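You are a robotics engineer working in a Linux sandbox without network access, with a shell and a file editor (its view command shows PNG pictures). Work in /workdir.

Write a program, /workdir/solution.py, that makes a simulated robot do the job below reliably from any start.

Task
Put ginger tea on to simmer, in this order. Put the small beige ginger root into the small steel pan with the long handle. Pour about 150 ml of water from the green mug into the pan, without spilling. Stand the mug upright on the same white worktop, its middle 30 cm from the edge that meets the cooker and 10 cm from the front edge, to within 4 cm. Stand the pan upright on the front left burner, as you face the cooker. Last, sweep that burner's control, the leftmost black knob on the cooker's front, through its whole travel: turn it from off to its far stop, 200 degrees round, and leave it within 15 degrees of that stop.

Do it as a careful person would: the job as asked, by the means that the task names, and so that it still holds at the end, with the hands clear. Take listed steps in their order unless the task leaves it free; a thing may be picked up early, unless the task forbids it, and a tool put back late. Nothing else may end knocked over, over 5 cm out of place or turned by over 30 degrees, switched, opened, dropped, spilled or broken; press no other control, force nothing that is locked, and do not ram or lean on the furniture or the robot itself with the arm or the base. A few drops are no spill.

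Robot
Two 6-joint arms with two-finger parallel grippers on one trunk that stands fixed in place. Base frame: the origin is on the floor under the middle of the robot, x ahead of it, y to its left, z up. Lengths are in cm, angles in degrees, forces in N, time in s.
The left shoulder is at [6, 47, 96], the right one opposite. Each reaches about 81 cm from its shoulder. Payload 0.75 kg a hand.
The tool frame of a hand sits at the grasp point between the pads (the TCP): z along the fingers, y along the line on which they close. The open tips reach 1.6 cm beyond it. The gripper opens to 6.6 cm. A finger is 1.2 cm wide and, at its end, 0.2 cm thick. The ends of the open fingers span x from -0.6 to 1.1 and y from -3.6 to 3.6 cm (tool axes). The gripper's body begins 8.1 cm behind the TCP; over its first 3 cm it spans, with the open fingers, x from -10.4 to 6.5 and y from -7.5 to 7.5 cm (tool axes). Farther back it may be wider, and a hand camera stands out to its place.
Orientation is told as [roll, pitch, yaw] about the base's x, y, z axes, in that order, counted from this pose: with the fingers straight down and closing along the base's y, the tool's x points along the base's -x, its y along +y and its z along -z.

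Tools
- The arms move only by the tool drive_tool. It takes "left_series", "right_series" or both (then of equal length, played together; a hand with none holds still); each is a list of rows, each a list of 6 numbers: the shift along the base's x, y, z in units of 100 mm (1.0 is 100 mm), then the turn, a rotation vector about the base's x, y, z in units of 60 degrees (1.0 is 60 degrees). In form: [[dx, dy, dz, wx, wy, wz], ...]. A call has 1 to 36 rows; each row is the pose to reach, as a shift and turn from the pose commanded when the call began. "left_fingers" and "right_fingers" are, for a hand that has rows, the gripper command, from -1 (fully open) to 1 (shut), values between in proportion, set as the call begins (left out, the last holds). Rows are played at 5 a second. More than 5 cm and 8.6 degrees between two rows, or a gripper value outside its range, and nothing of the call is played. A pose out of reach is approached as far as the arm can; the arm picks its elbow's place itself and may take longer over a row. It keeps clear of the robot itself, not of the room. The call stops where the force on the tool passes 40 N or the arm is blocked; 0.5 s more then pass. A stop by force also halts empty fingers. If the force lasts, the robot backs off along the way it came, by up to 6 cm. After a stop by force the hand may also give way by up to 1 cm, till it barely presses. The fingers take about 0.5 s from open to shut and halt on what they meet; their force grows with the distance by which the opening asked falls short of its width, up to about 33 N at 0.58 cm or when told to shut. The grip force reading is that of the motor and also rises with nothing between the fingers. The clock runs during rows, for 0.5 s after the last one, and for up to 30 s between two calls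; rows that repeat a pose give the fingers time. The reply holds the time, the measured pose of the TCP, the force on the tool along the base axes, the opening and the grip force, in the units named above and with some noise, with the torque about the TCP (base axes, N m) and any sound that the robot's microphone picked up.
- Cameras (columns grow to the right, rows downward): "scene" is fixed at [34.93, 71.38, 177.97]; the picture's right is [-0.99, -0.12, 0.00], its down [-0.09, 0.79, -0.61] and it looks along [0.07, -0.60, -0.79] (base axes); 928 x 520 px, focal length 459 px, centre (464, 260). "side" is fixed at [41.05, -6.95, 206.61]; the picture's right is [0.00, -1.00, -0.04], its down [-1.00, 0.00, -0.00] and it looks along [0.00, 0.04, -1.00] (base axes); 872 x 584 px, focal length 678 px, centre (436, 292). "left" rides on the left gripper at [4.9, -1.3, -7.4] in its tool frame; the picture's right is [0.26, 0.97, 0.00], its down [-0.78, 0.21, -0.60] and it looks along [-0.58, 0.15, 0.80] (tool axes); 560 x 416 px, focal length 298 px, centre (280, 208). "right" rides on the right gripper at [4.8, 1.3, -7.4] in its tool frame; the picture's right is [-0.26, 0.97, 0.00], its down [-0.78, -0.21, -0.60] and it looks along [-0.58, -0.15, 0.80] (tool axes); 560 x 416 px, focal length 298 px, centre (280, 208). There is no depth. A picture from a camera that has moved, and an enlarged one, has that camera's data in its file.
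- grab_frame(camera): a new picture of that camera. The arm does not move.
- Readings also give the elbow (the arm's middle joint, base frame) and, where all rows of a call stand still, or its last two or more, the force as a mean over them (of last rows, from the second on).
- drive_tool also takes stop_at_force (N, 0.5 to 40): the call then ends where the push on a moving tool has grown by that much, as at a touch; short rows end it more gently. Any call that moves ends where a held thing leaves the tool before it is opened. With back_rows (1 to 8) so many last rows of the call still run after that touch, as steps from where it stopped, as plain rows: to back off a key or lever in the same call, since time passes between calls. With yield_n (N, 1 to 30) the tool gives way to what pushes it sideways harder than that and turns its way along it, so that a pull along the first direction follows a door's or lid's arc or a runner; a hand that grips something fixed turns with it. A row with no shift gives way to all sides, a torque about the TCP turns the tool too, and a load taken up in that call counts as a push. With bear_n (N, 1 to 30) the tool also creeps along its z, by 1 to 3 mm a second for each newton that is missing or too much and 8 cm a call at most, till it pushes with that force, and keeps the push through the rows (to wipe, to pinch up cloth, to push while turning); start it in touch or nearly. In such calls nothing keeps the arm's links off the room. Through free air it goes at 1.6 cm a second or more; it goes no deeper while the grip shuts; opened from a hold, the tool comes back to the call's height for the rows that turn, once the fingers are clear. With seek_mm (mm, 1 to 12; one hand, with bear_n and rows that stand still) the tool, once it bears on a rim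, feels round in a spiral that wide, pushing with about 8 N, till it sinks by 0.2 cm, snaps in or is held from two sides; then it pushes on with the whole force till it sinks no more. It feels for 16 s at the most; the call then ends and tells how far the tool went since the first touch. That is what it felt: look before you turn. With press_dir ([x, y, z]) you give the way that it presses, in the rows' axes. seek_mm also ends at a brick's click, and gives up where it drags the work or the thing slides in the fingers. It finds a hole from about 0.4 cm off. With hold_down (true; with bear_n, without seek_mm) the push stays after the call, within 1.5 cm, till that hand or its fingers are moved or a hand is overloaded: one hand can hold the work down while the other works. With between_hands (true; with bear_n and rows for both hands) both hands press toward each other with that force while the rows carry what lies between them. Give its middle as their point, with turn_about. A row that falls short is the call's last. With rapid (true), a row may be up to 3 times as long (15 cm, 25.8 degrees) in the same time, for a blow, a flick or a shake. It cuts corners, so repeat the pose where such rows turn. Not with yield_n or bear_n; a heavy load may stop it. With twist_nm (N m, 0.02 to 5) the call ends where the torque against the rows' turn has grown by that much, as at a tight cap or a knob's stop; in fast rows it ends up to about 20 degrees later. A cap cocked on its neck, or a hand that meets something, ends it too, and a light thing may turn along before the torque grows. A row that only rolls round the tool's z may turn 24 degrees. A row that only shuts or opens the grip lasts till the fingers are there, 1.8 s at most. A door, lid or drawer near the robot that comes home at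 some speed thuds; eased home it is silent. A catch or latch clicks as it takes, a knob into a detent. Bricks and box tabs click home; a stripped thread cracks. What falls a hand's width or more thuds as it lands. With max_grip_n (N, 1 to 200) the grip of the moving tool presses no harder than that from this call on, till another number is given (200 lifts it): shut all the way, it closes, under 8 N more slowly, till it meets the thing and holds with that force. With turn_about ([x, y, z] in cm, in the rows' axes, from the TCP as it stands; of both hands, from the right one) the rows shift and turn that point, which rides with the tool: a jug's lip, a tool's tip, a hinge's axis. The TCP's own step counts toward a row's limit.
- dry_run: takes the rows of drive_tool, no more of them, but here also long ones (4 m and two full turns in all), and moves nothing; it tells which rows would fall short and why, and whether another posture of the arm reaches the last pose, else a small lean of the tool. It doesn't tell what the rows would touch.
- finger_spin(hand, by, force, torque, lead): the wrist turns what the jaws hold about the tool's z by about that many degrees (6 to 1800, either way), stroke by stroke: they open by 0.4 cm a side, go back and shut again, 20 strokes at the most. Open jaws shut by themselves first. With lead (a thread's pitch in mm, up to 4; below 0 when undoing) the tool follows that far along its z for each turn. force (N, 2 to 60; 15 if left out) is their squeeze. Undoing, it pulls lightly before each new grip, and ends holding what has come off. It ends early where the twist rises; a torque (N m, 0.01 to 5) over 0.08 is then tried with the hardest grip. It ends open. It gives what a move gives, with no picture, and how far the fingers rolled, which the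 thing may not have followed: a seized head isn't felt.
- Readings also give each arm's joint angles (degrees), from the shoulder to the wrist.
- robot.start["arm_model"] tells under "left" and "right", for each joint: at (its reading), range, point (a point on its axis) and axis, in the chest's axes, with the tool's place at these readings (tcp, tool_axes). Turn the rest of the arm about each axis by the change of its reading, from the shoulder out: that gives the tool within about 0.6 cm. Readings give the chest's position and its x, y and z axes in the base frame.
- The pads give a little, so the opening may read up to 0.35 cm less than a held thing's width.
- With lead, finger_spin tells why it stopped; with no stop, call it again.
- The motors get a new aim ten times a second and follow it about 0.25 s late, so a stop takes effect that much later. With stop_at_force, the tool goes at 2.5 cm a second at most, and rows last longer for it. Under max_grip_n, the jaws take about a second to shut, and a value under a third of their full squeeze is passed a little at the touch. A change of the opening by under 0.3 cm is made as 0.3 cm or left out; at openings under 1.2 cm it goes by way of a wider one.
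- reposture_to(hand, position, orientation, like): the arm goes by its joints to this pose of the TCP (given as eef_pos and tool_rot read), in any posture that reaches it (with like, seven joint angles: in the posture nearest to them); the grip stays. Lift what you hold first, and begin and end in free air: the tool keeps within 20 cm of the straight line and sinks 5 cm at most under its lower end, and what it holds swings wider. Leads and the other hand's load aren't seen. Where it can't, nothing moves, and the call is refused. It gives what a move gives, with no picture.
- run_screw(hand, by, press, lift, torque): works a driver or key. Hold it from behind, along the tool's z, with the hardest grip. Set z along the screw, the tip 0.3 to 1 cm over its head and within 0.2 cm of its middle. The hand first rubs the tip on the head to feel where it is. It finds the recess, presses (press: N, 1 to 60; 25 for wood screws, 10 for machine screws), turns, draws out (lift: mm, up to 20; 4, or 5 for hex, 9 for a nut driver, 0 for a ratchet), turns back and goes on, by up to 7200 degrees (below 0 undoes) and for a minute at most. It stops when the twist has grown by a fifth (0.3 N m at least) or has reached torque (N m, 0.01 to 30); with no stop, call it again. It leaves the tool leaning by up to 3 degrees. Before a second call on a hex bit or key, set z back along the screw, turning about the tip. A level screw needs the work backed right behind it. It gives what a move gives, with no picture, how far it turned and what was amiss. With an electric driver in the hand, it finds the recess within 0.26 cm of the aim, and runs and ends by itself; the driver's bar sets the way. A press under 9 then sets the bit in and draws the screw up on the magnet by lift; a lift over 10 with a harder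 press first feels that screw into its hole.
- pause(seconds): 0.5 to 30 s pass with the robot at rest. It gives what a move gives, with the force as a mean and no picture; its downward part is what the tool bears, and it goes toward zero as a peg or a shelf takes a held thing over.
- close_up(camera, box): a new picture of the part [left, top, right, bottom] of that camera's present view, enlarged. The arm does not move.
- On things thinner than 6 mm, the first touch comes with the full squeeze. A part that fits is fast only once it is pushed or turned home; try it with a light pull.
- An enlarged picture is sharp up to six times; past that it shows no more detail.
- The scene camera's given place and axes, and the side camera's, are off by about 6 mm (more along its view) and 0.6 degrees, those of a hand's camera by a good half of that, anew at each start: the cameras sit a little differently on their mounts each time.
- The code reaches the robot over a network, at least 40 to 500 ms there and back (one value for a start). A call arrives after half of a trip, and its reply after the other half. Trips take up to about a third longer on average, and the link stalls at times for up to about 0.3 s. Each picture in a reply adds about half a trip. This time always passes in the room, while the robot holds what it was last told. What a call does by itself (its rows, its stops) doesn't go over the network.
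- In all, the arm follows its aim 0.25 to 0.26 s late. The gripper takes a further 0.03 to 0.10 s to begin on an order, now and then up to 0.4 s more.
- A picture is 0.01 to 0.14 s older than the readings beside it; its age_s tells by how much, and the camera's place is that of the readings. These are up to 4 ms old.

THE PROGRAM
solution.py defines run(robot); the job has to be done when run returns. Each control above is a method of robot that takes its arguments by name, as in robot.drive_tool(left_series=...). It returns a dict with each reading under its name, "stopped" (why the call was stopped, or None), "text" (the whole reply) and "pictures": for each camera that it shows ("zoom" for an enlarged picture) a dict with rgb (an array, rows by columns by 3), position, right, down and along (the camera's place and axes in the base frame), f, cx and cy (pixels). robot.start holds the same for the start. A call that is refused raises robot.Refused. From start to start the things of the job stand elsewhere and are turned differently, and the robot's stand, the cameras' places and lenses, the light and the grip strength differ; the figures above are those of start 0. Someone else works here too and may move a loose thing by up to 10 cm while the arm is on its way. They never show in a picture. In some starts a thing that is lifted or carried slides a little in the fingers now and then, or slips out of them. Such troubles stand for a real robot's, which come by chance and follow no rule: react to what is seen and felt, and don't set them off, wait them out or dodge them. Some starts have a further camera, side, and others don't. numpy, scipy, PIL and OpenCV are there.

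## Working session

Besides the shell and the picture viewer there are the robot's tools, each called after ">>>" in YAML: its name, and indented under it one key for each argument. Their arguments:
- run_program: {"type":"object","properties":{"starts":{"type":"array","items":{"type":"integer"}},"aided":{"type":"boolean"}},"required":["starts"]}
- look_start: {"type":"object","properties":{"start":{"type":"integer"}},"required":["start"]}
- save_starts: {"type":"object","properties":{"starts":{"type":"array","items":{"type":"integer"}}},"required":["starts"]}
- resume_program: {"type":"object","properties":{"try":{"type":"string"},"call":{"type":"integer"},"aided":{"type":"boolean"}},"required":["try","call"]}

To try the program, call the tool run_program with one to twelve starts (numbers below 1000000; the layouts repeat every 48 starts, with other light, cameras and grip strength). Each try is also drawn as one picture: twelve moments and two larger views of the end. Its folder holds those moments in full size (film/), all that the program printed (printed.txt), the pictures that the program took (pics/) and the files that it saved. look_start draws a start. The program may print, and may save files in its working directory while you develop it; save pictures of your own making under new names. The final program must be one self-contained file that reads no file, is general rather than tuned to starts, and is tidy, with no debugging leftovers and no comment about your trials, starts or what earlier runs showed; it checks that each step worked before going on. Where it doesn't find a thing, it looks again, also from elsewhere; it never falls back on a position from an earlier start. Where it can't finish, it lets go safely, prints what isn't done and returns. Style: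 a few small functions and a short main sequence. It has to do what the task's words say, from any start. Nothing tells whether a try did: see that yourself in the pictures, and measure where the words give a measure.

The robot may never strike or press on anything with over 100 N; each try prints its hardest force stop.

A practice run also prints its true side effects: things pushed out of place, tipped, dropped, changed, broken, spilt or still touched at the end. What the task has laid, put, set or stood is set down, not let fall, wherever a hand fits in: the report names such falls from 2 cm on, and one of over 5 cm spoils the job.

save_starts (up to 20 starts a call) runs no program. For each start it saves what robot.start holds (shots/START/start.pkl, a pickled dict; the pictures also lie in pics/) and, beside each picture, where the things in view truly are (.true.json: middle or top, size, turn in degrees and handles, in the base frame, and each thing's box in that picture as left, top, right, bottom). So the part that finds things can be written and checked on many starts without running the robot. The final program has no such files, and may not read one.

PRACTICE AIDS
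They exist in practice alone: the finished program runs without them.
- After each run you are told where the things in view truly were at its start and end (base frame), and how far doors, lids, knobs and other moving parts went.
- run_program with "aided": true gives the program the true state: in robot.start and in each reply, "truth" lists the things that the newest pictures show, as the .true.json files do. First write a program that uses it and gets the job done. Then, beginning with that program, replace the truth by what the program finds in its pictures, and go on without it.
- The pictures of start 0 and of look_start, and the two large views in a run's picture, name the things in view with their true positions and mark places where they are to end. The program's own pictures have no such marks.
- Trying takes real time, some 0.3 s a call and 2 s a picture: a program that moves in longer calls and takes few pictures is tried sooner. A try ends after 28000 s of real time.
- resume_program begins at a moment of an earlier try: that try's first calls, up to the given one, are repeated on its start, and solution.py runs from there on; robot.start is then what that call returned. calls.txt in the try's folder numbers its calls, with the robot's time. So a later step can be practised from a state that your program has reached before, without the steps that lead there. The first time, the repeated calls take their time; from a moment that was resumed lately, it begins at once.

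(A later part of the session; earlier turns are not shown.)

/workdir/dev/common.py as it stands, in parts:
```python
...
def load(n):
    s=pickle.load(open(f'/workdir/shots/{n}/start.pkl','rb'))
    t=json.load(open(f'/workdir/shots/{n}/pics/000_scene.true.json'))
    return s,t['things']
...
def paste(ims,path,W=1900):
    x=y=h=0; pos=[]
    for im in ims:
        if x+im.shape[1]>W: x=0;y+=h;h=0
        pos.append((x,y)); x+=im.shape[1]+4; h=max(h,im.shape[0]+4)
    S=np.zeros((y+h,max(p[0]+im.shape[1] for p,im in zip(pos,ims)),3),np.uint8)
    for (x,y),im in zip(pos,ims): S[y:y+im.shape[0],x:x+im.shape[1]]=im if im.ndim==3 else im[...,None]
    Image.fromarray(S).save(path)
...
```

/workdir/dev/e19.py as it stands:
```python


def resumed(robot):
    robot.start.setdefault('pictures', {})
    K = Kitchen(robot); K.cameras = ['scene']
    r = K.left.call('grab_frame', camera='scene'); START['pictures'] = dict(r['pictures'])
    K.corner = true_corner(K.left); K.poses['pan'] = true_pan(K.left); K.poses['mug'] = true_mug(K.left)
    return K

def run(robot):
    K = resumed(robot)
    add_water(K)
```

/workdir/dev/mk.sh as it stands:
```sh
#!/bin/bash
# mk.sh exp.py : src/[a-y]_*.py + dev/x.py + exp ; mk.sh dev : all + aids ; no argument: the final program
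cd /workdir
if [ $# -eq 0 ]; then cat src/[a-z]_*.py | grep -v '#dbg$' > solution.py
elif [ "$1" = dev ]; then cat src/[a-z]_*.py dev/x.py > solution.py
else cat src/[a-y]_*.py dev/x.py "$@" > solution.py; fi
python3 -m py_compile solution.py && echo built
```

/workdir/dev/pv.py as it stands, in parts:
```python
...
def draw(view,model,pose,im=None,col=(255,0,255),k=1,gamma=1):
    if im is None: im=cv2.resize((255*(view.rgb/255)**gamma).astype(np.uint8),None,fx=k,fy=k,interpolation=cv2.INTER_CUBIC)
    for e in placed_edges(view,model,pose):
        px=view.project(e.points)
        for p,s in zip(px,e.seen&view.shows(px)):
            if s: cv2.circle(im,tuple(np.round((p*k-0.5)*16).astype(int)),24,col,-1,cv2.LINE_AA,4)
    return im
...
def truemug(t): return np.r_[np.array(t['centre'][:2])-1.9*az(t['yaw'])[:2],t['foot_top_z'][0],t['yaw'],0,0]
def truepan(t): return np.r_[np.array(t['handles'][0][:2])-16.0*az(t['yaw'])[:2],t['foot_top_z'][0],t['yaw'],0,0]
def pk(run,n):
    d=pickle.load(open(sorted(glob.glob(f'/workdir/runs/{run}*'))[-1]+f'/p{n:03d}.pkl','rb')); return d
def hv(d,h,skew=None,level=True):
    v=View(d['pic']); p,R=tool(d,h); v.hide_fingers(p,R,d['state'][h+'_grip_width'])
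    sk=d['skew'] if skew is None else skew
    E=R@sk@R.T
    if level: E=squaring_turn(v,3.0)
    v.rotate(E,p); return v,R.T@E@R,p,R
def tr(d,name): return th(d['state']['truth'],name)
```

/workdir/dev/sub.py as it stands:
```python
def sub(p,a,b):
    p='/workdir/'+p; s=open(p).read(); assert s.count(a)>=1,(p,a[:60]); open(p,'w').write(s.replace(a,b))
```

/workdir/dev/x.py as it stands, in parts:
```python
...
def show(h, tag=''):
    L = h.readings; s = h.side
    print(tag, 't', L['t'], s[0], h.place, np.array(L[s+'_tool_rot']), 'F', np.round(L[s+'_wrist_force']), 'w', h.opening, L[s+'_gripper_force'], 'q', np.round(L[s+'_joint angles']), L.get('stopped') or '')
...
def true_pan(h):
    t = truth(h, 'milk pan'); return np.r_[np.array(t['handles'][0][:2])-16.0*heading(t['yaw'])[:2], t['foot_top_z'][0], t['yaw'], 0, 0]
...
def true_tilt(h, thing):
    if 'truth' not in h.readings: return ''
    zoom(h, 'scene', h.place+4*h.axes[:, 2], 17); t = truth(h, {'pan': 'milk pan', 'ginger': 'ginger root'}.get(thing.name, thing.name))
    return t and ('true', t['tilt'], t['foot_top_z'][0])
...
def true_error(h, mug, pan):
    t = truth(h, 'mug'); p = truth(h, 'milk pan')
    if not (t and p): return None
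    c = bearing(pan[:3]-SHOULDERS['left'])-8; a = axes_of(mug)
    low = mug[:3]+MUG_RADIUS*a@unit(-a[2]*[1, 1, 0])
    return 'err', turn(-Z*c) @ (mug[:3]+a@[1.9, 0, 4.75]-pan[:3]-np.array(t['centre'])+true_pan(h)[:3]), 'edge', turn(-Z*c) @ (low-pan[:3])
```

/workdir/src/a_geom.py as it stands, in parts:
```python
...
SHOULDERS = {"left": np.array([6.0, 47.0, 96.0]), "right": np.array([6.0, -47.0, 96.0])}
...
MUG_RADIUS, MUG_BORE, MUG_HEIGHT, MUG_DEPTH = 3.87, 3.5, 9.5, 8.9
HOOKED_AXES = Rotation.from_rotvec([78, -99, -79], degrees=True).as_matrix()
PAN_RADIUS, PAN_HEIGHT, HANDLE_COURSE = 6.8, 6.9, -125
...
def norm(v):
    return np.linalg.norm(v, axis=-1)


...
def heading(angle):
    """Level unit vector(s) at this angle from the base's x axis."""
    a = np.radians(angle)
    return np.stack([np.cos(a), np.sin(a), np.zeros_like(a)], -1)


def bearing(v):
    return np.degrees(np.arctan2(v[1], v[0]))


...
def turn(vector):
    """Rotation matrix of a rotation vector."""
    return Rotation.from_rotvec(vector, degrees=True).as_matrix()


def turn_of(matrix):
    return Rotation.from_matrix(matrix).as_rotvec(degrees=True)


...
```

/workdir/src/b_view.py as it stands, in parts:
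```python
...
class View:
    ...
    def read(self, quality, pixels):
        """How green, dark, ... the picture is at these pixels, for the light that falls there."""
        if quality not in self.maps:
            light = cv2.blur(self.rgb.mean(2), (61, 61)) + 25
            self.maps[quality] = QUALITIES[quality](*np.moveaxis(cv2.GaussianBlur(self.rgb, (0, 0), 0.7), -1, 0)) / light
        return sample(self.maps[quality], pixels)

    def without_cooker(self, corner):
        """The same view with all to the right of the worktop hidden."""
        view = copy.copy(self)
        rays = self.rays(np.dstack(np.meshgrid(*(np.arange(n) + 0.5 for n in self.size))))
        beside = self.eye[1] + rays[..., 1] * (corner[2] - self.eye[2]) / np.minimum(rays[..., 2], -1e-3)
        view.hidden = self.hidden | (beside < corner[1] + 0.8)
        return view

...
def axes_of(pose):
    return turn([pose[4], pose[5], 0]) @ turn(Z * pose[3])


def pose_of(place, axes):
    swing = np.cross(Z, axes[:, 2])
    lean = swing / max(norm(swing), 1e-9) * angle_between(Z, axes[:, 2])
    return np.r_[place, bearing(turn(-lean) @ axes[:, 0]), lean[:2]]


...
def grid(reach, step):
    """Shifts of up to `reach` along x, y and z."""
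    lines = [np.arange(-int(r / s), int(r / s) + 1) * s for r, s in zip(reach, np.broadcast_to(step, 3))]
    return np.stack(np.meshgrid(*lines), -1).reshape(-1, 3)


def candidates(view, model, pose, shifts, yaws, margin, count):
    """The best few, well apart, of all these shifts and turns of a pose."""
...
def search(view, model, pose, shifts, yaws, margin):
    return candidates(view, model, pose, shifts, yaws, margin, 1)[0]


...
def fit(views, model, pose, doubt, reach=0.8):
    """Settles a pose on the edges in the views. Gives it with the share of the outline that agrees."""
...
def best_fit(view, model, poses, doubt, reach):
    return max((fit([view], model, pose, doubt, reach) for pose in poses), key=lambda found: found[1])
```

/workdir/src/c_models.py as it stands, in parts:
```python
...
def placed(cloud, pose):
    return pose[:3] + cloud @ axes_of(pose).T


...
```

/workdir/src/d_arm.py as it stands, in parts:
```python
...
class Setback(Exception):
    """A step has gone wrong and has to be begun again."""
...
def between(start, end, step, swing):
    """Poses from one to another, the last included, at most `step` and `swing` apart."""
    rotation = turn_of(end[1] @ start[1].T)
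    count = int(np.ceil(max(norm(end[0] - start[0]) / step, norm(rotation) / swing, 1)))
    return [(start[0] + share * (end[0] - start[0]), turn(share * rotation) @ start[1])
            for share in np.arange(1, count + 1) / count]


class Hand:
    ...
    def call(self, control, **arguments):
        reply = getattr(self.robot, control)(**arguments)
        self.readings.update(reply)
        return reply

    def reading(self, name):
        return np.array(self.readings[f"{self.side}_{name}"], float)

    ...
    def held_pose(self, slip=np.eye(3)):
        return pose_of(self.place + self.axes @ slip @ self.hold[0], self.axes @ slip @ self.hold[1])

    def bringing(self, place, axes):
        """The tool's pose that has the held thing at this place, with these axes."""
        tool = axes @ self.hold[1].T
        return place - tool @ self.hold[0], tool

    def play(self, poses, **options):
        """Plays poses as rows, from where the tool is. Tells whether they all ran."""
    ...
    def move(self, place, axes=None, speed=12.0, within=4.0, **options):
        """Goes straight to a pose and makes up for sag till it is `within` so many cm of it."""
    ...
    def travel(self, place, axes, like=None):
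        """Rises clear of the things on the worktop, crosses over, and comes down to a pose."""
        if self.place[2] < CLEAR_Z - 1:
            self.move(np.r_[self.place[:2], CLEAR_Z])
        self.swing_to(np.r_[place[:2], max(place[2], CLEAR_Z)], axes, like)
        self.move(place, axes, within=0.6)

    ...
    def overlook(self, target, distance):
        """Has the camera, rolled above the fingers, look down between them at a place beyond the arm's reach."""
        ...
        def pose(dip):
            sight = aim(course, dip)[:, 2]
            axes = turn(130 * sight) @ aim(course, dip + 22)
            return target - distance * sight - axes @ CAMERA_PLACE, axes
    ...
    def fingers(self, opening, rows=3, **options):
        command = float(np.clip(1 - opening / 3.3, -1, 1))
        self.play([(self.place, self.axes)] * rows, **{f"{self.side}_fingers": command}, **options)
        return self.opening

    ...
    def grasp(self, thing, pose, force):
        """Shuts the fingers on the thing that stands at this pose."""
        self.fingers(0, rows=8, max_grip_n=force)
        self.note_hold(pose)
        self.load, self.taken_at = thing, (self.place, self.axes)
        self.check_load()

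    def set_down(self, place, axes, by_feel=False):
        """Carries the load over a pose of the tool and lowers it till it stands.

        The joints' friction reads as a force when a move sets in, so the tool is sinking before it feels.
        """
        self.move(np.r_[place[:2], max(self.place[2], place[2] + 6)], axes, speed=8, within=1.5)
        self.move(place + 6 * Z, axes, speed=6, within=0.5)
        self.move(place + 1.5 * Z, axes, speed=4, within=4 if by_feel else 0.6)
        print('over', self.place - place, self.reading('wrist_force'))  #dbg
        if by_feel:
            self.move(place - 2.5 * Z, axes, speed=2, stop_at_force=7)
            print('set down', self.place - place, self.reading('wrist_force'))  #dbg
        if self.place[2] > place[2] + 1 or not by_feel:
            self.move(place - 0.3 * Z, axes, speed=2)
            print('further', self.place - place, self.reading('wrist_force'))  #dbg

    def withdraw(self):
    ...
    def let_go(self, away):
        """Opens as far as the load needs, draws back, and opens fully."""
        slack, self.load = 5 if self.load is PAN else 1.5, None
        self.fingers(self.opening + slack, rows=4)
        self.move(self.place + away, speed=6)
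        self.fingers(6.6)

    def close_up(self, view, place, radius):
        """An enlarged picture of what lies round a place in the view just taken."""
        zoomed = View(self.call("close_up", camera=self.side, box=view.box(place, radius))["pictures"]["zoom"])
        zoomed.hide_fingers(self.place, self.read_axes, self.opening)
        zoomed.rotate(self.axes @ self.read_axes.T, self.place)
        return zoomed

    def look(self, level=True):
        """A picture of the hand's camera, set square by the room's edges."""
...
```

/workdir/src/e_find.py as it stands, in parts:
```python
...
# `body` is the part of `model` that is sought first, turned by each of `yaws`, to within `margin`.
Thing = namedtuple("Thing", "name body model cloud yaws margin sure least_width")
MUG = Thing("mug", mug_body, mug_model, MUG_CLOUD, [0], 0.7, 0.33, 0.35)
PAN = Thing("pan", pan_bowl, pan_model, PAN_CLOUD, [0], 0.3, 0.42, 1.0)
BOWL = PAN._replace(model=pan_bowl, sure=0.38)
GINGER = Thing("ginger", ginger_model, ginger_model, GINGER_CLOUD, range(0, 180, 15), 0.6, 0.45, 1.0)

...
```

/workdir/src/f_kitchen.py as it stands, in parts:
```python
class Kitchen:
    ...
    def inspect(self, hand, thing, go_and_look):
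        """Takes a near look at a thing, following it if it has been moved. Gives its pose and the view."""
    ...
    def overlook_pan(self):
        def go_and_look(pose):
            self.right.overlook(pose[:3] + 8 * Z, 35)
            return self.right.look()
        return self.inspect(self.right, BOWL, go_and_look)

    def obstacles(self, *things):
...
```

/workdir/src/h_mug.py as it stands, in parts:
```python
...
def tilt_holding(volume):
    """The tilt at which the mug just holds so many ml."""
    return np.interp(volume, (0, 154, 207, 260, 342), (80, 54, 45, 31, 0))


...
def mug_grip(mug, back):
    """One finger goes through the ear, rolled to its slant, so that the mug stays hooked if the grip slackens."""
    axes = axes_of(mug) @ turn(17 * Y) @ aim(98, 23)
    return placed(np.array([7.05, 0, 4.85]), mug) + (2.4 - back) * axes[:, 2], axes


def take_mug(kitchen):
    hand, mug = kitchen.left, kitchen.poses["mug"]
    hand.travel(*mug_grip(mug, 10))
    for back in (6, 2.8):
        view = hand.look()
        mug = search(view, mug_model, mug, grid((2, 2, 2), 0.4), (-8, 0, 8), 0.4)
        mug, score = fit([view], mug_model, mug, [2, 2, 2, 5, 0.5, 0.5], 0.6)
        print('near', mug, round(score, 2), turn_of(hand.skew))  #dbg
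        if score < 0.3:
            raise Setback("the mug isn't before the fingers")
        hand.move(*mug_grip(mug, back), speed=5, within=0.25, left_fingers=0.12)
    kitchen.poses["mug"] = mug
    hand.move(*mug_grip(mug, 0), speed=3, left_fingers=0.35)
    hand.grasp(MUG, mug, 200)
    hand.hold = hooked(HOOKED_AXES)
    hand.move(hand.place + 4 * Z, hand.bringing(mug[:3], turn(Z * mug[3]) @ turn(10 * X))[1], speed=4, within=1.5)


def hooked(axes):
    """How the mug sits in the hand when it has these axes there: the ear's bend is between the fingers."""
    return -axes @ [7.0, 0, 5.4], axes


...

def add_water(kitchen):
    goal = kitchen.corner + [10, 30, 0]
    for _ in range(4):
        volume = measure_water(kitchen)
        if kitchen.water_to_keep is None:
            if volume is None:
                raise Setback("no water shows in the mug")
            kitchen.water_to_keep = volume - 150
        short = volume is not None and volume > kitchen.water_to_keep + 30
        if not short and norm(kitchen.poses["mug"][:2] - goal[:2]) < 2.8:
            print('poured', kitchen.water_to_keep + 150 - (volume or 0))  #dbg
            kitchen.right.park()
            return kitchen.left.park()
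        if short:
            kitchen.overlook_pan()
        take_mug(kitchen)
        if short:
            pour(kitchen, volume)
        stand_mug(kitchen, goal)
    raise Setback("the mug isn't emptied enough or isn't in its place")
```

```bash
cd /workdir/dev && python3 - <<'EOF'
s=open('/workdir/src/h_mug.py').read()
i=s.index('def take_mug'); j=s.index('def add_water')
new='''def hooked(axes=HOOKED_AXES):
    """How the mug sits in the hand when it has these axes there: the ear's bend is between the fingers."""
    return -axes @ [7.0, 0, 5.5], axes


def take_mug(kitchen):
    hand, mug = kitchen.left, kitchen.poses["mug"]
    hand.travel(*mug_grip(mug, 10))
    for back in (6, 2.8):
        view = hand.look()
        mug = search(view, mug_model, mug, grid((2, 2, 2), 0.4), (-8, 0, 8), 0.4)
        mug, score = fit([view], mug_model, mug, [2, 2, 2, 5, 0.5, 0.5], 0.6)
        print('near', mug, round(score, 2), turn_of(hand.skew))  #dbg
        if score < 0.3:
            raise Setback("the mug isn't before the fingers")
        hand.move(*mug_grip(mug, back), speed=5, within=0.25, left_fingers=0.12)
    kitchen.poses["mug"] = mug
    hand.move(*mug_grip(mug, 0), speed=3, left_fingers=0.35)
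    hand.grasp(MUG, mug, 200)
    hand.hold = hooked()
    hand.move(hand.place + 4 * Z, speed=4, within=1.5)


def pouring_pose(hand, pan, tilt, rise=0.0):
    """The mug leans to the left, with its lowest edge over the pan as well as its lip: water runs down to it."""
    course = bearing(pan[:3] - SHOULDERS[hand.side]) - 18
    ahead, left = heading(course), heading(course + 90)
    lean = turn(-ahead * tilt)
    aside = MUG_HEIGHT / 2 * np.sin(np.radians(max(tilt, 30))) + 0.6
    edge = pan[:3] - aside * left - 0.4 * rise * ahead + (PAN_HEIGHT + 0.6 + rise) * Z
    return hand.bringing(edge - MUG_RADIUS * lean @ left, lean @ turn(Z * (course + 240)))


def watch_mug(kitchen, pan):
    """The right hand's camera tells how the mug sits in the left hand. Gives the pan's place for that arm."""
    hand, stands = kitchen.left, kitchen.poses["pan"]
    shift = np.r_[stands[:3] - pan[:3], 0, 0, 0]
    view = kitchen.right.look(level=False)
    handle, score = fit([view.without_cooker(kitchen.corner)], pan_handle, stands, [2, 2, 0, 0, 0, 0])
    print('handle', handle[:2] - stands[:2], round(score, 2), end=' ')  #dbg
    if score < 0.2 or norm(handle[:2] - stands[:2]) > 2:
        raise Setback("the pan has been moved")
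    view = kitchen.right.close_up(view, placed(5 * Z, hand.held_pose() + shift), 11)
    spots = [search(view, mug_body, hand.held_pose(turn(slip)) + shift, grid((3, 3, 3), 0.5), [0], 0.5)
             for slip in (0 * X, 12 * Y, 24 * Y, -12 * Y, 10 * X, -10 * X, 10 * Z, -10 * Z)]
    mug, _ = best_fit(view, mug_model, spots, [2, 2, 2, 4, 12, 12], 0.8)
    mug, score = fit([view], mug_model, mug, [2, 2, 2, 4, 12, 12], 0.5)
    if score < 0.3:
        raise Setback("the mug doesn't show in the hand")
    hand.hold = hooked(hand.axes.T @ axes_of(mug))
    new = stands + np.r_[hand.held_pose()[:3] - mug[:3], 0, 0, 0]  #dbg
    print('watch', round(score, 2), 'tilt', round(norm(mug[4:]), 1), 'slid', turn_of(hand.hold[1] @ HOOKED_AXES.T).round(), 'pan', (new[:3] - pan[:3]).round(1), true_tilt(hand, MUG), *(true_error(hand, mug, stands) or ()))  #dbg
    return stands + np.r_[hand.held_pose()[:3] - mug[:3], 0, 0, 0]


def tip_mug(hand, pan, goal, step, rise=lambda tilt: 0):
    """Tilts the mug over the pan, `step` degrees a row."""
    for _ in range(3):
        tilt = norm(hand.held_pose()[4:])
        tilts = np.linspace(tilt, goal, int(abs(goal - tilt) / step) + 2)[1:]
        first, *rest = (pouring_pose(hand, pan, t, rise(t)) for t in (*tilts, goal))
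        if hand.play(between((hand.place, hand.axes), first, 1, 4) + rest):
            return
    raise Setback("the mug can't be tilted")


def pour(kitchen, volume):
    hand, pan = kitchen.left, kitchen.poses["pan"]
    ready, last = tilt_holding(volume) - 9, tilt_holding(kitchen.water_to_keep)
    place, axes = pouring_pose(hand, pan, 20, rise=4.5)
    hand.move(np.r_[hand.place[:2], place[2] - 2], speed=6)
    hand.move(place, axes, speed=9, within=1.5)
    show(hand)  #dbg
    for rise in (2, 0.3):
        pan = watch_mug(kitchen, pan)
        hand.move(*pouring_pose(hand, pan, ready, rise), speed=6, within=0.6)
    for goal in ((ready + last) / 2, last - 5, last):
        pan = watch_mug(kitchen, pan)
        tip_mug(hand, pan, goal, 1.0)
    hand.call("pause", seconds=2)
    show(hand); watch_mug(kitchen, pan); print('aimed', round(last, 1))  #dbg
    tip_mug(hand, pan, 20, 3.8, lambda tilt: min(4, max(last - tilt, 0) / 8))
    watch_mug(kitchen, pan)


def stand_mug(kitchen, goal):
    """The tool comes down as it took the mug, which lands on its edge and is rolled upright as the grip eases."""
    hand, stood = kitchen.left, kitchen.poses["mug"]
    stand = np.r_[goal[:2] - 0.9 * heading(stood[3])[:2], stood[2:]]
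    axes = hand.taken_at[1]
    place = np.r_[(stand[:3] - axes @ hooked()[0])[:2], hand.taken_at[0][2]]
    hanging = pose_of(place + axes @ hand.hold[0], axes @ hand.hold[1])
    shift = np.r_[stand[:2] - hanging[:2], max(stand[2] - placed(MUG.cloud, hanging)[:, 2].min() - 0.3, 0)]
    hand.set_down(place + shift, axes)
    show(hand); print(shift, true_tilt(hand, MUG))  #dbg
    hand.move(place, axes, speed=2, left_fingers=0.45)
    print('rolled', hand.place - place, true_tilt(hand, MUG))  #dbg
    kitchen.poses["mug"] = stand
    hand.let_go(-7 * hand.axes[:, 2])


'''
open('/workdir/src/h_mug.py','w').write(s[:i]+new+s[j:])
from sub import sub
sub('src/f_kitchen.py','''            self.right.overlook(pose[:3] + 8 * Z, 35)
            return self.right.look()
        return self.inspect(self.right, BOWL, go_and_look)
''','''            self.right.overlook(pose[:3] + 12 * Z, 34)
            return self.right.look()
        pan, view = self.inspect(self.right, PAN, go_and_look)
        views = [view.without_cooker(self.corner), self.right.close_up(view, pan[:3] + 4 * Z, 9)]
        self.poses["pan"], _ = fit(views, pan_model, pan, [1, 1, 1, 5, 0, 0], 0.3)
        print('overlooked', self.poses["pan"][:4], round(_, 2))  #dbg
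''')
sub('src/d_arm.py','''    def set_down(self, place, axes, by_feel=False):
        """Carries the load over a pose of the tool and lowers it till it stands.

        The joints' friction reads as a force when a move sets in, so the tool is sinking before it feels.
        """
''','''    def set_down(self, place, axes):
        """Carries the load over a pose of the tool and lowers it till it stands."""
''')
sub('src/d_arm.py','''within=4 if by_feel else 0.6)''','''within=0.6)''')
sub('src/d_arm.py','''        if by_feel:
            self.move(place - 2.5 * Z, axes, speed=2, stop_at_force=7)
            print('set down', self.place - place, self.reading('wrist_force'))  #dbg
        if self.place[2] > place[2] + 1 or not by_feel:
            self.move(place - 0.3 * Z, axes, speed=2)
            print('further', self.place - place, self.reading('wrist_force'))  #dbg
''','''        self.move(place - 0.3 * Z, axes, speed=2)
        print('further', self.place - place, self.reading('wrist_force'))  #dbg
''')
sub('src/d_arm.py','''        slack, self.load = 5 if self.load is PAN else 1.5, None
        self.fingers(self.opening + slack, rows=4)
''','''        load, self.load = self.load, None
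        self.fingers(max(load.free_width if load else 0, self.opening), rows=4)
''')
sub('src/e_find.py','sure least_width")','sure least_width free_width")')
sub('src/e_find.py','0.33, 0.35)','0.33, 0.35, 2.3)')
sub('src/e_find.py','0.42, 1.0)','0.42, 1.0, 6.6)')
sub('src/e_find.py','0.45, 1.0)','0.45, 1.0, 4.2)')
sub('dev/x.py',"SHOULDERS['left'])-8;","SHOULDERS['left'])-18;")
sub('dev/x.py',"""return 'err', turn(-Z*c) @ (mug[:3]+a@[1.9, 0, 4.75]-pan[:3]-np.array(t['centre'])+true_pan(h)[:3]), 'edge', turn(-Z*c) @ (low-pan[:3])""","""return 'err', (turn(-Z*c) @ (mug[:3]+a@[1.9, 0, 4.75]-pan[:3]-np.array(t['centre'])+true_pan(h)[:3])).round(1), 'edge', (turn(-Z*c) @ (low-pan[:3])).round(1)""")
EOF
cd .. && grep -n "gripped" runs/031*/printed.txt | head; dev/mk.sh dev/e19.py
```

```text
runs/031_start23/printed.txt:5:gripped [-0.03  0.05 -0.2 ] 2.52
runs/031_start43/printed.txt:5:gripped [-0.11 -0.08 -0.07] 2.42
runs/031_start7/printed.txt:6:gripped [-0.02  0.03  0.15] 2.53
built
```

```bash
cd /workdir && sed -i 's/max(load.free_width if load else 0, self.opening)/max(load.free_width if load else 2.3, self.opening + 0.5)/' src/d_arm.py && dev/mk.sh dev/e19.py
```

```text
built
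```

>>> resume_program:
  try: "031_start43"
  call: 32
  aided: true

```text
start 43: the program crashed; ended at 45 s after 1 calls; force stops 0; side effects: none; picture: runs/041_start43/film.png
truly, at the start (base frame, cm): ginger root middle [33.3, 4.2, 92.4], turned -112.0 degrees; milk pan middle [51.9, 6.9, 96.3], turned -125.0 degrees; mug middle [38.4, 17.9, 96.1], turned 150.0 degrees; left worktop top [44.0, 28.0, 91.4], turned -90.0 degrees; front left ring top [46.5, -21.5, 94.6], turned -90.0 degrees; front left knob middle [26.8, -17.9, 85.3], turned to 0.0 degrees (shut 0.0, open 200.0); back right knob middle [26.8, -55.0, 85.3], turned to 0.0 degrees (shut 0.0, open 200.0); burner cap middle [46.5, -62.5, 92.7], turned -90.0 degrees; back left knob middle [26.8, -29.0, 85.3], turned to 0.0 degrees (shut 0.0, open 200.0); front right knob middle [26.8, -66.1, 85.3], turned to 0.0 degrees (shut 0.0, open 200.0); right hob grate middle [58.2, -59.6, 92.7], turned -90.0 degrees; burner cap middle [46.5, -21.5, 92.7], turned -90.0 degrees; left hob grate middle [58.2, -24.4, 92.7], turned -90.0 degrees; pink gerbera middle [71.2, 3.6, 115.6], turned -90.0 degrees; apple middle [65.5, 20.2, 97.5], turned -104.0 degrees; pink gerbera middle [71.4, 8.8, 115.3], turned -90.0 degrees
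truly, at the end (base frame, cm): ginger root middle [55.6, 13.4, 92.9], turned -33.0 degrees; milk pan middle [51.9, 6.9, 96.3], turned -125.0 degrees; mug middle [38.4, 17.9, 96.1], turned 150.0 degrees; front left ring top [46.5, -21.5, 94.6], turned -90.0 degrees; front left knob middle [26.8, -17.9, 85.3], turned to 0.0 degrees (shut 0.0, open 200.0); apple middle [65.5, 20.2, 97.5], turned -104.0 degrees; orange middle [68.3, 27.4, 98.3], turned -51.0 degrees; pink gerbera middle [71.4, 8.8, 115.3], turned -90.0 degrees; pink gerbera middle [71.2, 3.6, 115.6], turned -90.0 degrees; orange middle [72.4, 17.7, 97.7], turned -91.0 degrees; tall glass vase middle [74.5, 4.8, 110.6], turned -90.0 degrees; orange middle [64.9, 34.8, 98.0], turned -54.0 degrees; back right knob middle [26.8, -55.0, 85.3], turned to 0.0 degrees (shut 0.0, open 200.0); burner cap middle [46.5, -62.5, 92.7], turned -90.0 degrees; orange middle [74.9, 29.9, 101.9], turned -66.0 degrees; mandarin middle [73.6, 25.6, 94.4], turned -99.0 degrees
truly, parts that move: front left knob turns from 0 (shut) to 200 (open) degrees: 0 at the start, 0 to 0 on the way, 0 at the end; back right knob turns from 0 (shut) to 200 (open) degrees: 0 at the start, 0 to 0 on the way, 0 at the end; back left knob turns from 0 (shut) to 200 (open) degrees: 0 at the start, 0 to 0 on the way, 0 at the end; front right knob turns from 0 (shut) to 200 (open) degrees: 0 at the start, 0 to 0 on the way, 0 at the end
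Traceback (most recent call last):
  File "solution.py", line 1325, in run
    K = resumed(robot)
  File "solution.py", line 1321, in resumed
    K.corner = true_corner(K.left); K.poses['pan'] = true_pan(K.left); K.poses['mug'] = true_mug(K.left)
               ~~~~~~~~~~~^^^^^^^^
  File "solution.py", line 1282, in true_corner
    def true_corner(h): return np.array(truth(h, 'left worktop')['top'])-[13, 32, 0]
                                        ~~~~~~~~~~~~~~~~~~~~~~~~^^^^^^^
TypeError: 'NoneType' object is not subscriptable
```

```bash
cd /workdir && head -3 runs/040_start43/printed.txt | cut -c1-200; sed -i "s/^def true_corner.*/def true_corner(h): k = truth(h, 'front left ring')['top']; return np.array([k[0]-15.5, k[1]+17.5, 91.4])/" dev/x.py && sed -n 28,36p runs/031_start43/calls.txt | cut -c1-100; grep -c . runs/040_start43/calls.txt; dev/mk.sh dev/e19.py
```

```text
inspect mug [ 40.18  17.15  91.81 150.78] 0.48 [-1.47 -0.13 -1.76]
water [ 40.16  17.16  91.92 150.95] 0.41 depth 3.73 0.48 ml 199
inspect pan [  57.43   12.95   91.05 -125.  ] 0.5 [-0.67 -0.4   1.42]
28 41.5 s drive_tool
29 42.6 s drive_tool
30 43.6 s reposture_to
31 44.7 s drive_tool
32 44.8 s grab_frame
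33 46.3 s reposture_to
34 47.3 s drive_tool
35 47.4 s grab_frame
36 49.3 s close_up
78
built
```

>>> resume_program:
  try: "031_start43"
  call: 32
  aided: true

```text
start 43: the program crashed; ended at 63 s after 17 calls; force stops 0; side effects: none; picture: runs/042_start43/film.png
truly, at the start (base frame, cm): ginger root middle [33.3, 4.2, 92.4], turned -112.0 degrees; milk pan middle [51.9, 6.9, 96.3], turned -125.0 degrees; mug middle [38.4, 17.9, 96.1], turned 150.0 degrees; left worktop top [44.0, 28.0, 91.4], turned -90.0 degrees; front left ring top [46.5, -21.5, 94.6], turned -90.0 degrees; front left knob middle [26.8, -17.9, 85.3], turned to 0.0 degrees (shut 0.0, open 200.0); back right knob middle [26.8, -55.0, 85.3], turned to 0.0 degrees (shut 0.0, open 200.0); burner cap middle [46.5, -62.5, 92.7], turned -90.0 degrees; back left knob middle [26.8, -29.0, 85.3], turned to 0.0 degrees (shut 0.0, open 200.0); front right knob middle [26.8, -66.1, 85.3], turned to 0.0 degrees (shut 0.0, open 200.0); right hob grate middle [58.2, -59.6, 92.7], turned -90.0 degrees; burner cap middle [46.5, -21.5, 92.7], turned -90.0 degrees; left hob grate middle [58.2, -24.4, 92.7], turned -90.0 degrees; pink gerbera middle [71.2, 3.6, 115.6], turned -90.0 degrees; apple middle [65.5, 20.2, 97.5], turned -104.0 degrees; pink gerbera middle [71.4, 8.8, 115.3], turned -90.0 degrees
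truly, at the end (base frame, cm): ginger root middle [55.6, 13.4, 92.9], turned -33.0 degrees; milk pan middle [51.9, 6.9, 96.3], turned -125.0 degrees; mug middle [38.4, 17.9, 96.1], turned 150.0 degrees; left worktop top [44.0, 28.0, 91.4], turned -90.0 degrees; front left ring top [46.5, -21.5, 94.6], turned -90.0 degrees; front left knob middle [26.8, -17.9, 85.3], turned to 0.0 degrees (shut 0.0, open 200.0); pink gerbera middle [71.2, 3.6, 115.6], turned -90.0 degrees; utensil drawer middle [52.4, 28.4, 77.4], slid to 0.0 (shut 0.0, open 40.0); wide hand towel middle [30.3, 22.4, 69.5], its own corners [[29.3, 32.5, 60.1], [29.5, 13.6, 59.5], [30.4, 13.1, 58.4], [30.9, 31.8, 58.3]], 8% lying open; pink gerbera middle [71.4, 8.8, 115.3], turned -90.0 degrees; cream gerbera middle [73.7, 0.1, 115.6], turned -90.0 degrees; apple middle [65.5, 20.2, 97.5], turned -104.0 degrees; tall glass vase middle [74.5, 4.8, 110.6], turned -90.0 degrees; orange middle [64.9, 34.8, 98.0], turned -54.0 degrees; orange middle [68.3, 27.4, 98.3], turned -51.0 degrees; burner cap middle [46.5, -21.5, 92.7], turned -90.0 degrees
truly, parts that move: front left knob turns from 0 (shut) to 200 (open) degrees: 0 at the start, 0 to 0 on the way, 0 at the end; back right knob turns from 0 (shut) to 200 (open) degrees: 0 at the start, 0 to 0 on the way, 0 at the end; back left knob turns from 0 (shut) to 200 (open) degrees: 0 at the start, 0 to 0 on the way, 0 at the end; front right knob turns from 0 (shut) to 200 (open) degrees: 0 at the start, 0 to 0 on the way, 0 at the end; utensil drawer slides from 0 (shut) to 400 (open) mm: 0 at the start, 0 to 0 on the way, 0 at the end
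inspect mug [ 40.19  17.15  91.82 150.77] 0.42 [-1.44 -0.04 -1.72]
water [ 40.15  17.16  91.9  150.82] 0.36 depth 3.63 0.48 ml 203
inspect pan [  57.51   12.98   90.76 -125.41] 0.56 [-0.58 -0.57  1.65]
overlooked [  57.51   13.02   90.7  -125.35] 0.47
near [ 40.6   17.    92.16 154.23  -0.01  -0.04] 0.54 [ 0.4   0.82 -1.85]
near [ 40.47  15.38  91.86 162.31   0.01  -0.07] 0.21 [ 0.93  0.63 -2.22]
Traceback (most recent call last):
  File "solution.py", line 1326, in run
    add_water(K)
    ~~~~~~~~~^^^
  File "solution.py", line 1101, in add_water
    take_mug(kitchen)
    ~~~~~~~~^^^^^^^^^
  File "solution.py", line 999, in take_mug
    raise Setback("the mug isn't before the fingers")
<run_path>.Setback: the mug isn't before the fingers
```

```bash
cd /workdir/dev && ls ../runs/042_start43/*.pkl | xargs -n1 basename | tr '\n' ' '; cat > t24.py <<'EOF'
from pv import *
np.set_printoptions(precision=2, suppress=True, linewidth=200)
ims=[]
for run in sys.argv[1:]:
  for f in sorted(glob.glob(f'/workdir/runs/{run}*/p*.pkl')):
    n=int(f[-7:-4]); d=pk(run,n)
    if d['cam']!='left' or n<9 or n>19: continue
    t=tr(d,'mug'); v,sk,p,R=hv(d,'left')
    if not t: continue
    g=truemug(t); m=search(v,mug_model,g,grid((2,2,2),.4),[0],.4); m,s=fit([v],mug_model,m,[2,2,2,5,.5,.5],.6)
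    print(run,n,m[:4]-g[:4],'%.2f'%s,turn_of(sk), 'tcp',(p-m[:3])@axes_of(m))
    ims.append(draw(v,mug_model,m,k=1.5,gamma=.7))
paste(ims,'/workdir/dev/a.png',1700)
EOF
python3 t24.py 042_start43 040_start43
```

```text
p001.pkl p004.pkl p005.pkl p008.pkl p009.pkl p013.pkl p017.pkl 042_start43 13 [0.54 0.17 0.79 0.48] 0.54 [ 0.4   0.82 -1.85] tcp [ 9.34 -6.64  6.9 ]
042_start43 17 [0.48 0.13 0.63 0.71] 0.60 [ 0.93  0.63 -2.22] tcp [ 7.98 -2.7   6.09]
040_start43 12 [0.47 0.15 0.77 0.35] 0.56 [ 0.76  0.84 -1.79] tcp [ 9.33 -6.71  6.91]
040_start43 14 [0.48 0.18 0.69 1.03] 0.52 [ 1.05  1.01 -1.22] tcp [ 7.77 -3.63  6.08]
```

View /workdir/dev/a.png

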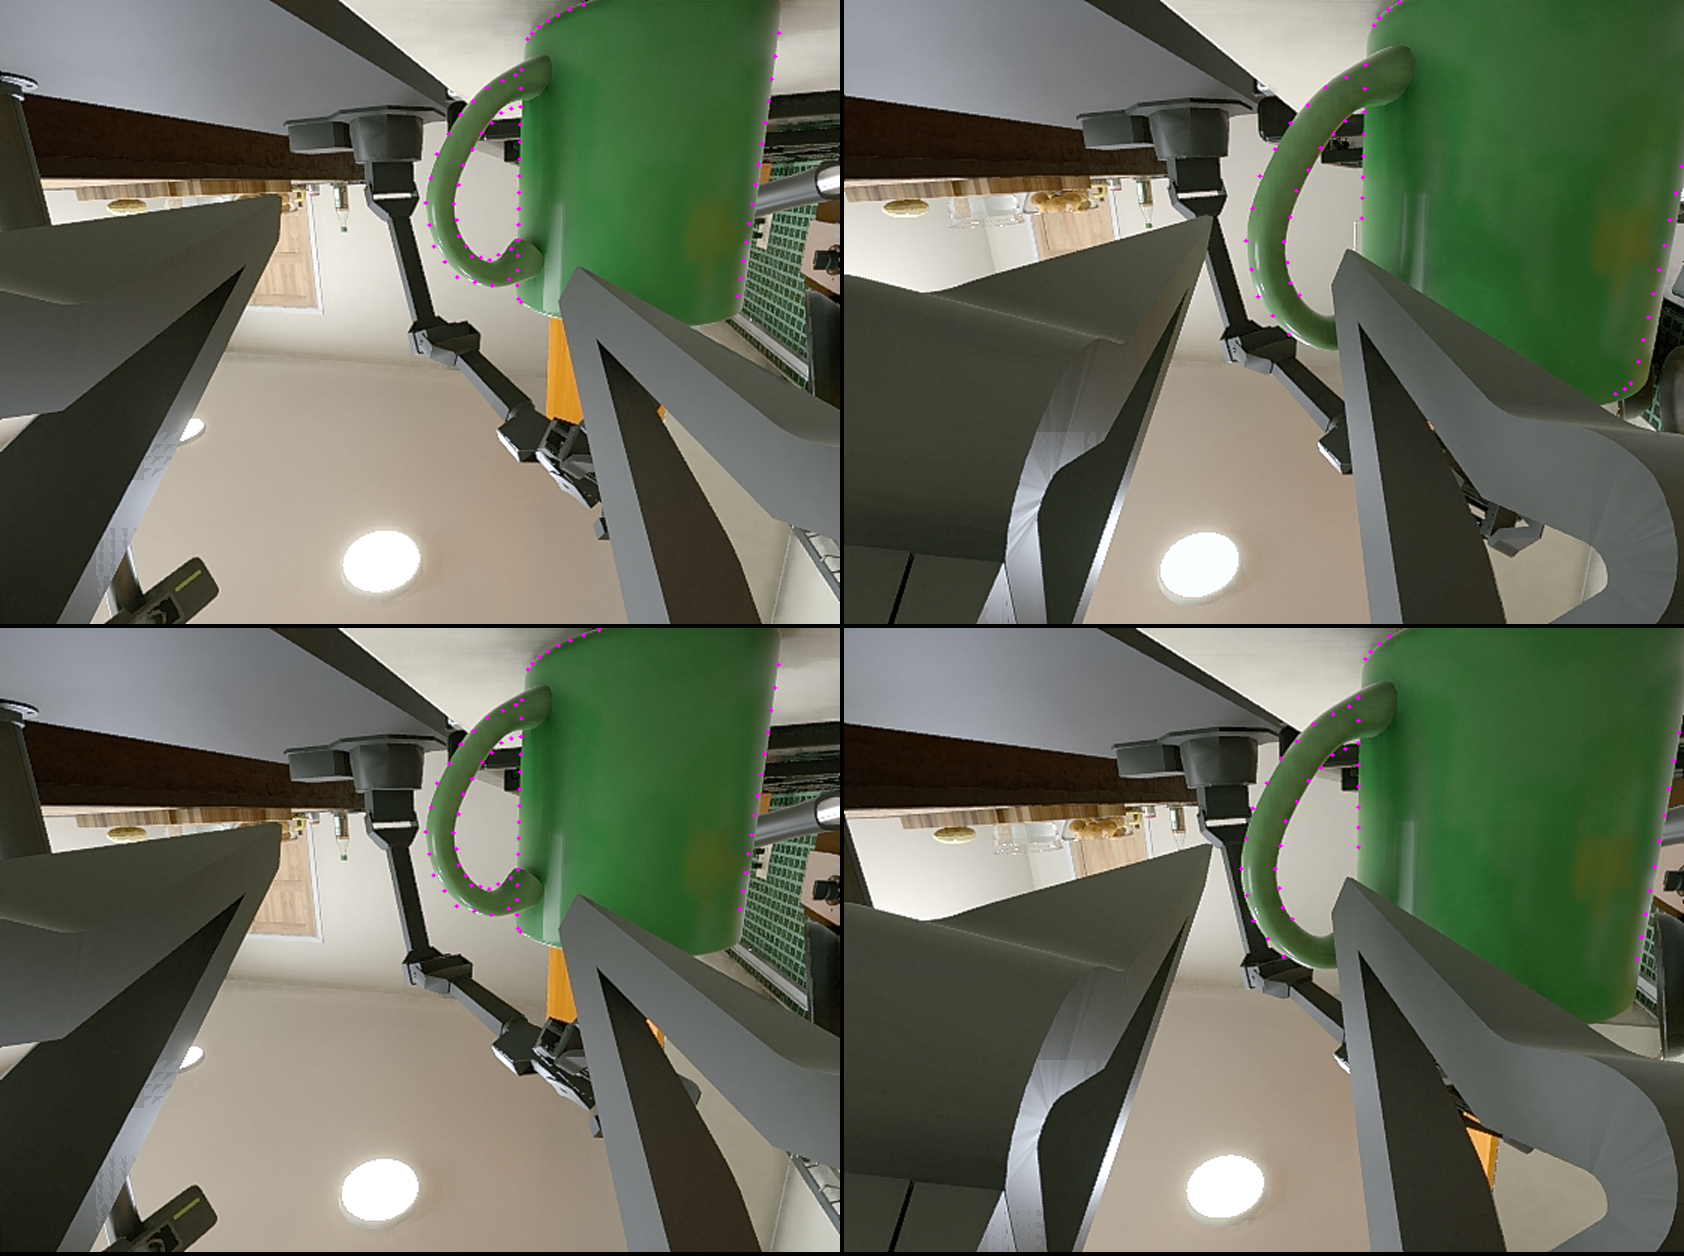

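```bash
cd /workdir/dev && cat > ed.py <<'EOF'
from sub import sub
sub('src/h_mug.py','''    for back in (6, 2.8):
        view = hand.look()
        mug = search(view, mug_model, mug, grid((2, 2, 2), 0.4), (-8, 0, 8), 0.4)
        mug, score = fit([view], mug_model, mug, [2, 2, 2, 5, 0.5, 0.5], 0.6)
''','''    for back, reach in ((6, 2.4), (2.8, 1)):
        view = hand.look()
        spots = [mug, *candidates(view, mug_model, mug, grid([reach] * 3, 0.3), [0], 0.3, 3)]
        mug, score = best_fit(view, mug_model, spots, [2, 2, 2, 0.5, 0.5, 0.5], 0.6)
''')
EOF
python3 ed.py; cat > t25.py <<'EOF'
from pv import *
np.set_printoptions(precision=2, suppress=True, linewidth=200)
run='042_start43'; ims=[]
d=pk(run,8); pan=truepan(tr(d,'milk pan')); v,sk,p,R=hv(d,'right'); z=hv(pk(run,9),'right',sk,False)[0]
for vs in ([v],[z]):
  for M in (pan_bowl,pan_model,pan_handle):
    b=search(v,pan_model,pan,grid((3,3,0),.3),[0],.3)
    for r in (.6,.3): b,s=fit(vs,M,b,[2,2,1,5,0,0],r)
    print(M.__name__,b[:4]-pan[:4],'%.2f'%s)
b,s=fit([v,z],pan_model,search(v,pan_model,pan,grid((3,3,0),.3),[0],.3),[2,2,1,5,0,0],.6)
paste([draw(v,pan_model,b,k=1.5,gamma=.8),draw(z,pan_model,b,k=1.5,gamma=.8)],'/workdir/dev/a.png',1700)
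EOF
python3 t25.py
```

```text
pan_bowl [ 0.97  0.12 -0.54  1.02] 0.52
pan_model [ 1.04  0.18 -0.66 -0.44] 0.56
pan_handle [ 0.97 -0.05  0.05 -0.85] 0.51
pan_bowl [ 0.86  0.11 -0.51 -0.11] 0.39
pan_model [ 0.94  0.16 -0.62 -0.11] 0.38
pan_handle [0.73 0.18 0.03 0.8 ] 0.33
```

View /workdir/dev/a.png

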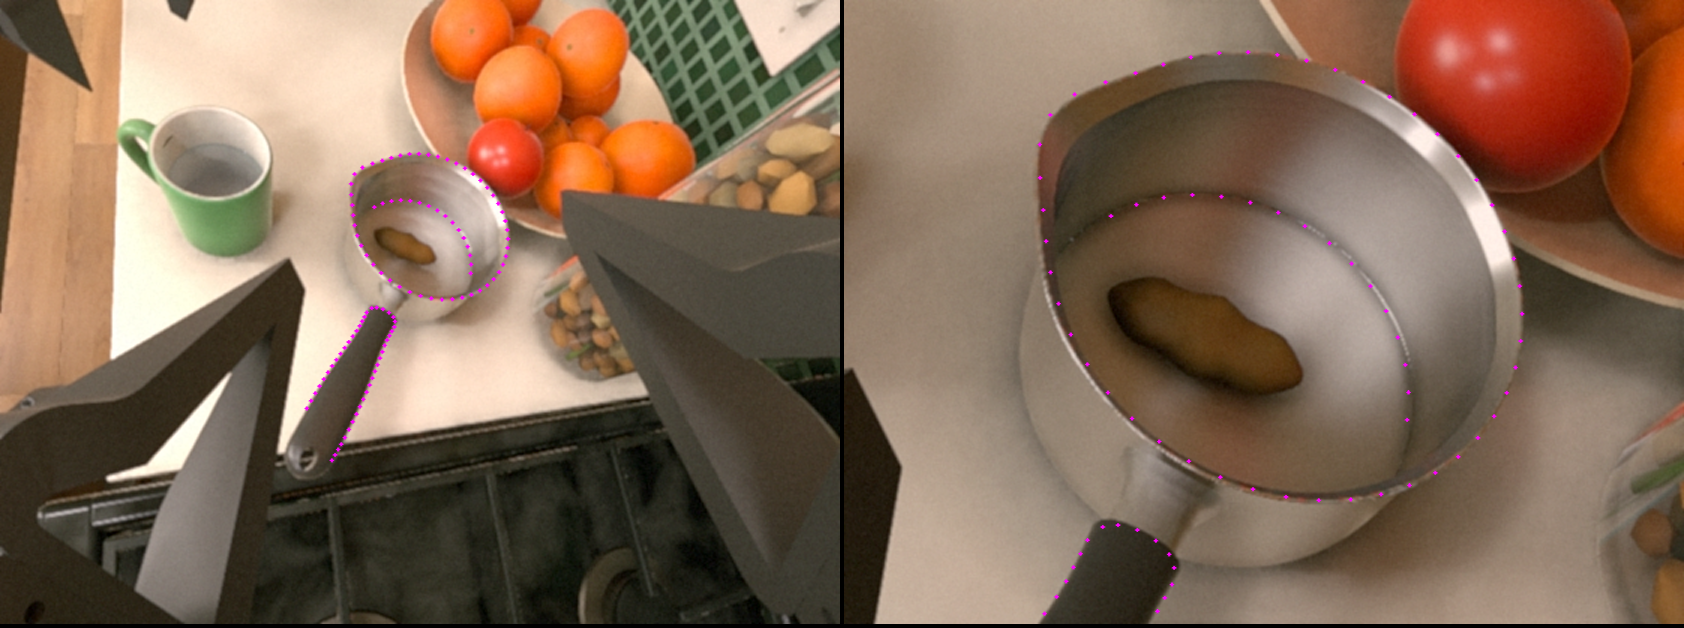

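```bash
cd /workdir/dev && cat > ed.py <<'EOF'
from sub import sub
sub('src/f_kitchen.py','''        pan, view = self.inspect(self.right, PAN, go_and_look)
        views = [view.without_cooker(self.corner), self.right.close_up(view, pan[:3] + 4 * Z, 9)]
        self.poses["pan"], _ = fit(views, pan_model, pan, [1, 1, 1, 5, 0, 0], 0.3)
        print('overlooked', self.poses["pan"][:4], round(_, 2))  #dbg
''','''        self.inspect(self.right, PAN, go_and_look)
''')
EOF
python3 ed.py; cd ..; dev/mk.sh dev/e19.py
```

```text
built
```

>>> resume_program:
  try: "031_start43"
  call: 32
  aided: true

```text
start 43: the program ran to its end; ended at 137 s after 71 calls; force stops 0; side effects: none; picture: runs/043_start43/film.png
truly, at the start (base frame, cm): ginger root middle [33.3, 4.2, 92.4], turned -112.0 degrees; milk pan middle [51.9, 6.9, 96.3], turned -125.0 degrees; mug middle [38.4, 17.9, 96.1], turned 150.0 degrees; left worktop top [44.0, 28.0, 91.4], turned -90.0 degrees; front left ring top [46.5, -21.5, 94.6], turned -90.0 degrees; front left knob middle [26.8, -17.9, 85.3], turned to 0.0 degrees (shut 0.0, open 200.0); back right knob middle [26.8, -55.0, 85.3], turned to 0.0 degrees (shut 0.0, open 200.0); burner cap middle [46.5, -62.5, 92.7], turned -90.0 degrees; back left knob middle [26.8, -29.0, 85.3], turned to 0.0 degrees (shut 0.0, open 200.0); front right knob middle [26.8, -66.1, 85.3], turned to 0.0 degrees (shut 0.0, open 200.0); right hob grate middle [58.2, -59.6, 92.7], turned -90.0 degrees; burner cap middle [46.5, -21.5, 92.7], turned -90.0 degrees; left hob grate middle [58.2, -24.4, 92.7], turned -90.0 degrees; pink gerbera middle [71.2, 3.6, 115.6], turned -90.0 degrees; apple middle [65.5, 20.2, 97.5], turned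 -104.0 degrees; pink gerbera middle [71.4, 8.8, 115.3], turned -90.0 degrees
truly, at the end (base frame, cm): ginger root middle [55.6, 13.4, 92.9], turned -34.0 degrees; milk pan middle [51.9, 6.9, 96.3], turned -125.0 degrees; mug middle [39.5, 26.1, 96.1], turned 169.0 degrees; left worktop top [44.0, 28.0, 91.4], turned -90.0 degrees; front left ring top [46.5, -21.5, 94.6], turned -90.0 degrees; front left knob middle [26.8, -17.9, 85.3], turned to 0.0 degrees (shut 0.0, open 200.0); back right knob middle [26.8, -55.0, 85.3], turned to 0.0 degrees (shut 0.0, open 200.0); burner cap middle [46.5, -62.5, 92.7], turned -90.0 degrees; back left knob middle [26.8, -29.0, 85.3], turned to 0.0 degrees (shut 0.0, open 200.0); front right knob middle [26.8, -66.1, 85.3], turned to 0.0 degrees (shut 0.0, open 200.0); right hob grate middle [58.2, -59.6, 92.7], turned -90.0 degrees; burner cap middle [46.5, -21.5, 92.7], turned -90.0 degrees; left hob grate middle [58.2, -24.4, 92.7], turned -90.0 degrees; orange middle [64.9, 34.8, 98.0], turned -54.0 degrees
truly, parts that move: front left knob turns from 0 (shut) to 200 (open) degrees: 0 at the start, 0 to 0 on the way, 0 at the end; back right knob turns from 0 (shut) to 200 (open) degrees: 0 at the start, 0 to 0 on the way, 0 at the end; back left knob turns from 0 (shut) to 200 (open) degrees: 0 at the start, 0 to 0 on the way, 0 at the end; front right knob turns from 0 (shut) to 200 (open) degrees: 0 at the start, 0 to 0 on the way, 0 at the end; utensil drawer slides from 0 (shut) to 400 (open) mm: 0 at the start, 0 to 0 on the way, 0 at the end
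inspect mug [ 40.27  17.18  91.8  150.95] 0.37 [-1.72 -0.14 -1.79]
water [ 40.22  17.2   91.92 151.  ] 0.32 depth 3.6 0.48 ml 204
inspect pan [  57.46   13.     90.74 -125.4 ] 0.58 [-0.53 -0.51  1.71]
near [ 40.51  16.99  92.12 150.95  -0.04  -0.11] 0.56 [ 0.86  1.02 -1.51]
near [ 40.55  17.14  92.07 150.95  -0.04  -0.15] 0.52 [ 0.87  0.74 -2.04]
 t 75.7 l [ 45.48  10.82 112.17] [  38.3  -74.5 -113.5] F [-13.  10.  -7.] w 0.63 33.5 q [  27.    7.    0.  100.   89.   46. -112.] 
handle [0.04 0.1 ] 0.63 watch 0.45 tilt 12.3 slid [-9.  6.  1.] pan [-0.1 -2.   0.9] ('true', 11, 105.4) err [-0.8  0.4 -1.1] edge [-4.6 -0.4 12.9]
handle [0.04 0.08] 0.62 watch 0.57 tilt 34.2 slid [-13.  12.   0.] pan [-0.2  0.6 -0.2] ('true', 35, 100.5) err [-0.4 -0.1 -0.3] edge [-1.  -3.1  9.5]
handle [0.04 0.1 ] 0.63 watch 0.51 tilt 37.1 slid [-14.  13.  -0.] pan [-0.1 -0.   0.2] ('true', 38, 98.3) err [-0.4 -0.1 -0.3] edge [-0.2 -3.5  7.5]
handle [0.04 0.09] 0.63 watch 0.63 tilt 52.6 slid [-14.  13.  -0.] pan [-0.  -0.1  0.4] ('true', 54, 98.1) err [-0.4  0.  -0.3] edge [ 0.1 -4.   7.6]
handle [0.05 0.1 ] 0.61 watch 0.46 tilt 64.9 slid [-13.  14.   1.] pan [-0.  -0.   0.4] ('true', 68, 97.9) err [-0.4  0.2 -0.5] edge [-0.  -4.5  7.3]
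 t 98.0 l [ 52.32  12.42 111.09] [-131.7  -41.6   42.9] F [0. 0. 1.] w 0.59 32.8 q [ 22.  33.   0.  91. 134.  82. -97.] 
handle [0.04 0.09] 0.63 watch 0.51 tilt 73.4 slid [-14.  12.  -1.] pan [ 0.   0.1 -0.2] ('true', 73, 98.0) err [-0.3  0.  -0.3] edge [-0.1 -5.6  7.7]
aimed 70.9
handle [0.04 0.09] 0.62 watch 0.55 tilt 20.9 slid [-14.  13.   0.] pan [ 0.1  0.2 -1.2] ('true', 22, 101.4) err [-0.4 -0.1 -0.3] edge [-0.9 -2.9 10.3]
over [0.12 0.03 1.66] [ 0.  -1.   3.6]
further [ 0.08  0.03 -0.3 ] [0.8 0.9 2.5]
 t 116.0 l [34.78 25.69 97.34] [  46.5  -62.8 -153.6] F [1. 1. 2.] w 0.59 32.8 q [   5.   11.    0.  122.   71.   84. -154.] 
[-1.17 -2.51  1.61] ('true', 6, 92.1)
rolled [-0.2  -0.09  0.11] ('true', 0, 91.4)
inspect mug [ 41.47  25.86  91.83 169.32] 0.38 [-1.73 -0.25 -1.9 ]
water [ 41.42  25.87  91.94 169.48] 0.33 depth 8.2 0.29 ml 27
poured 177.02874602978503
```

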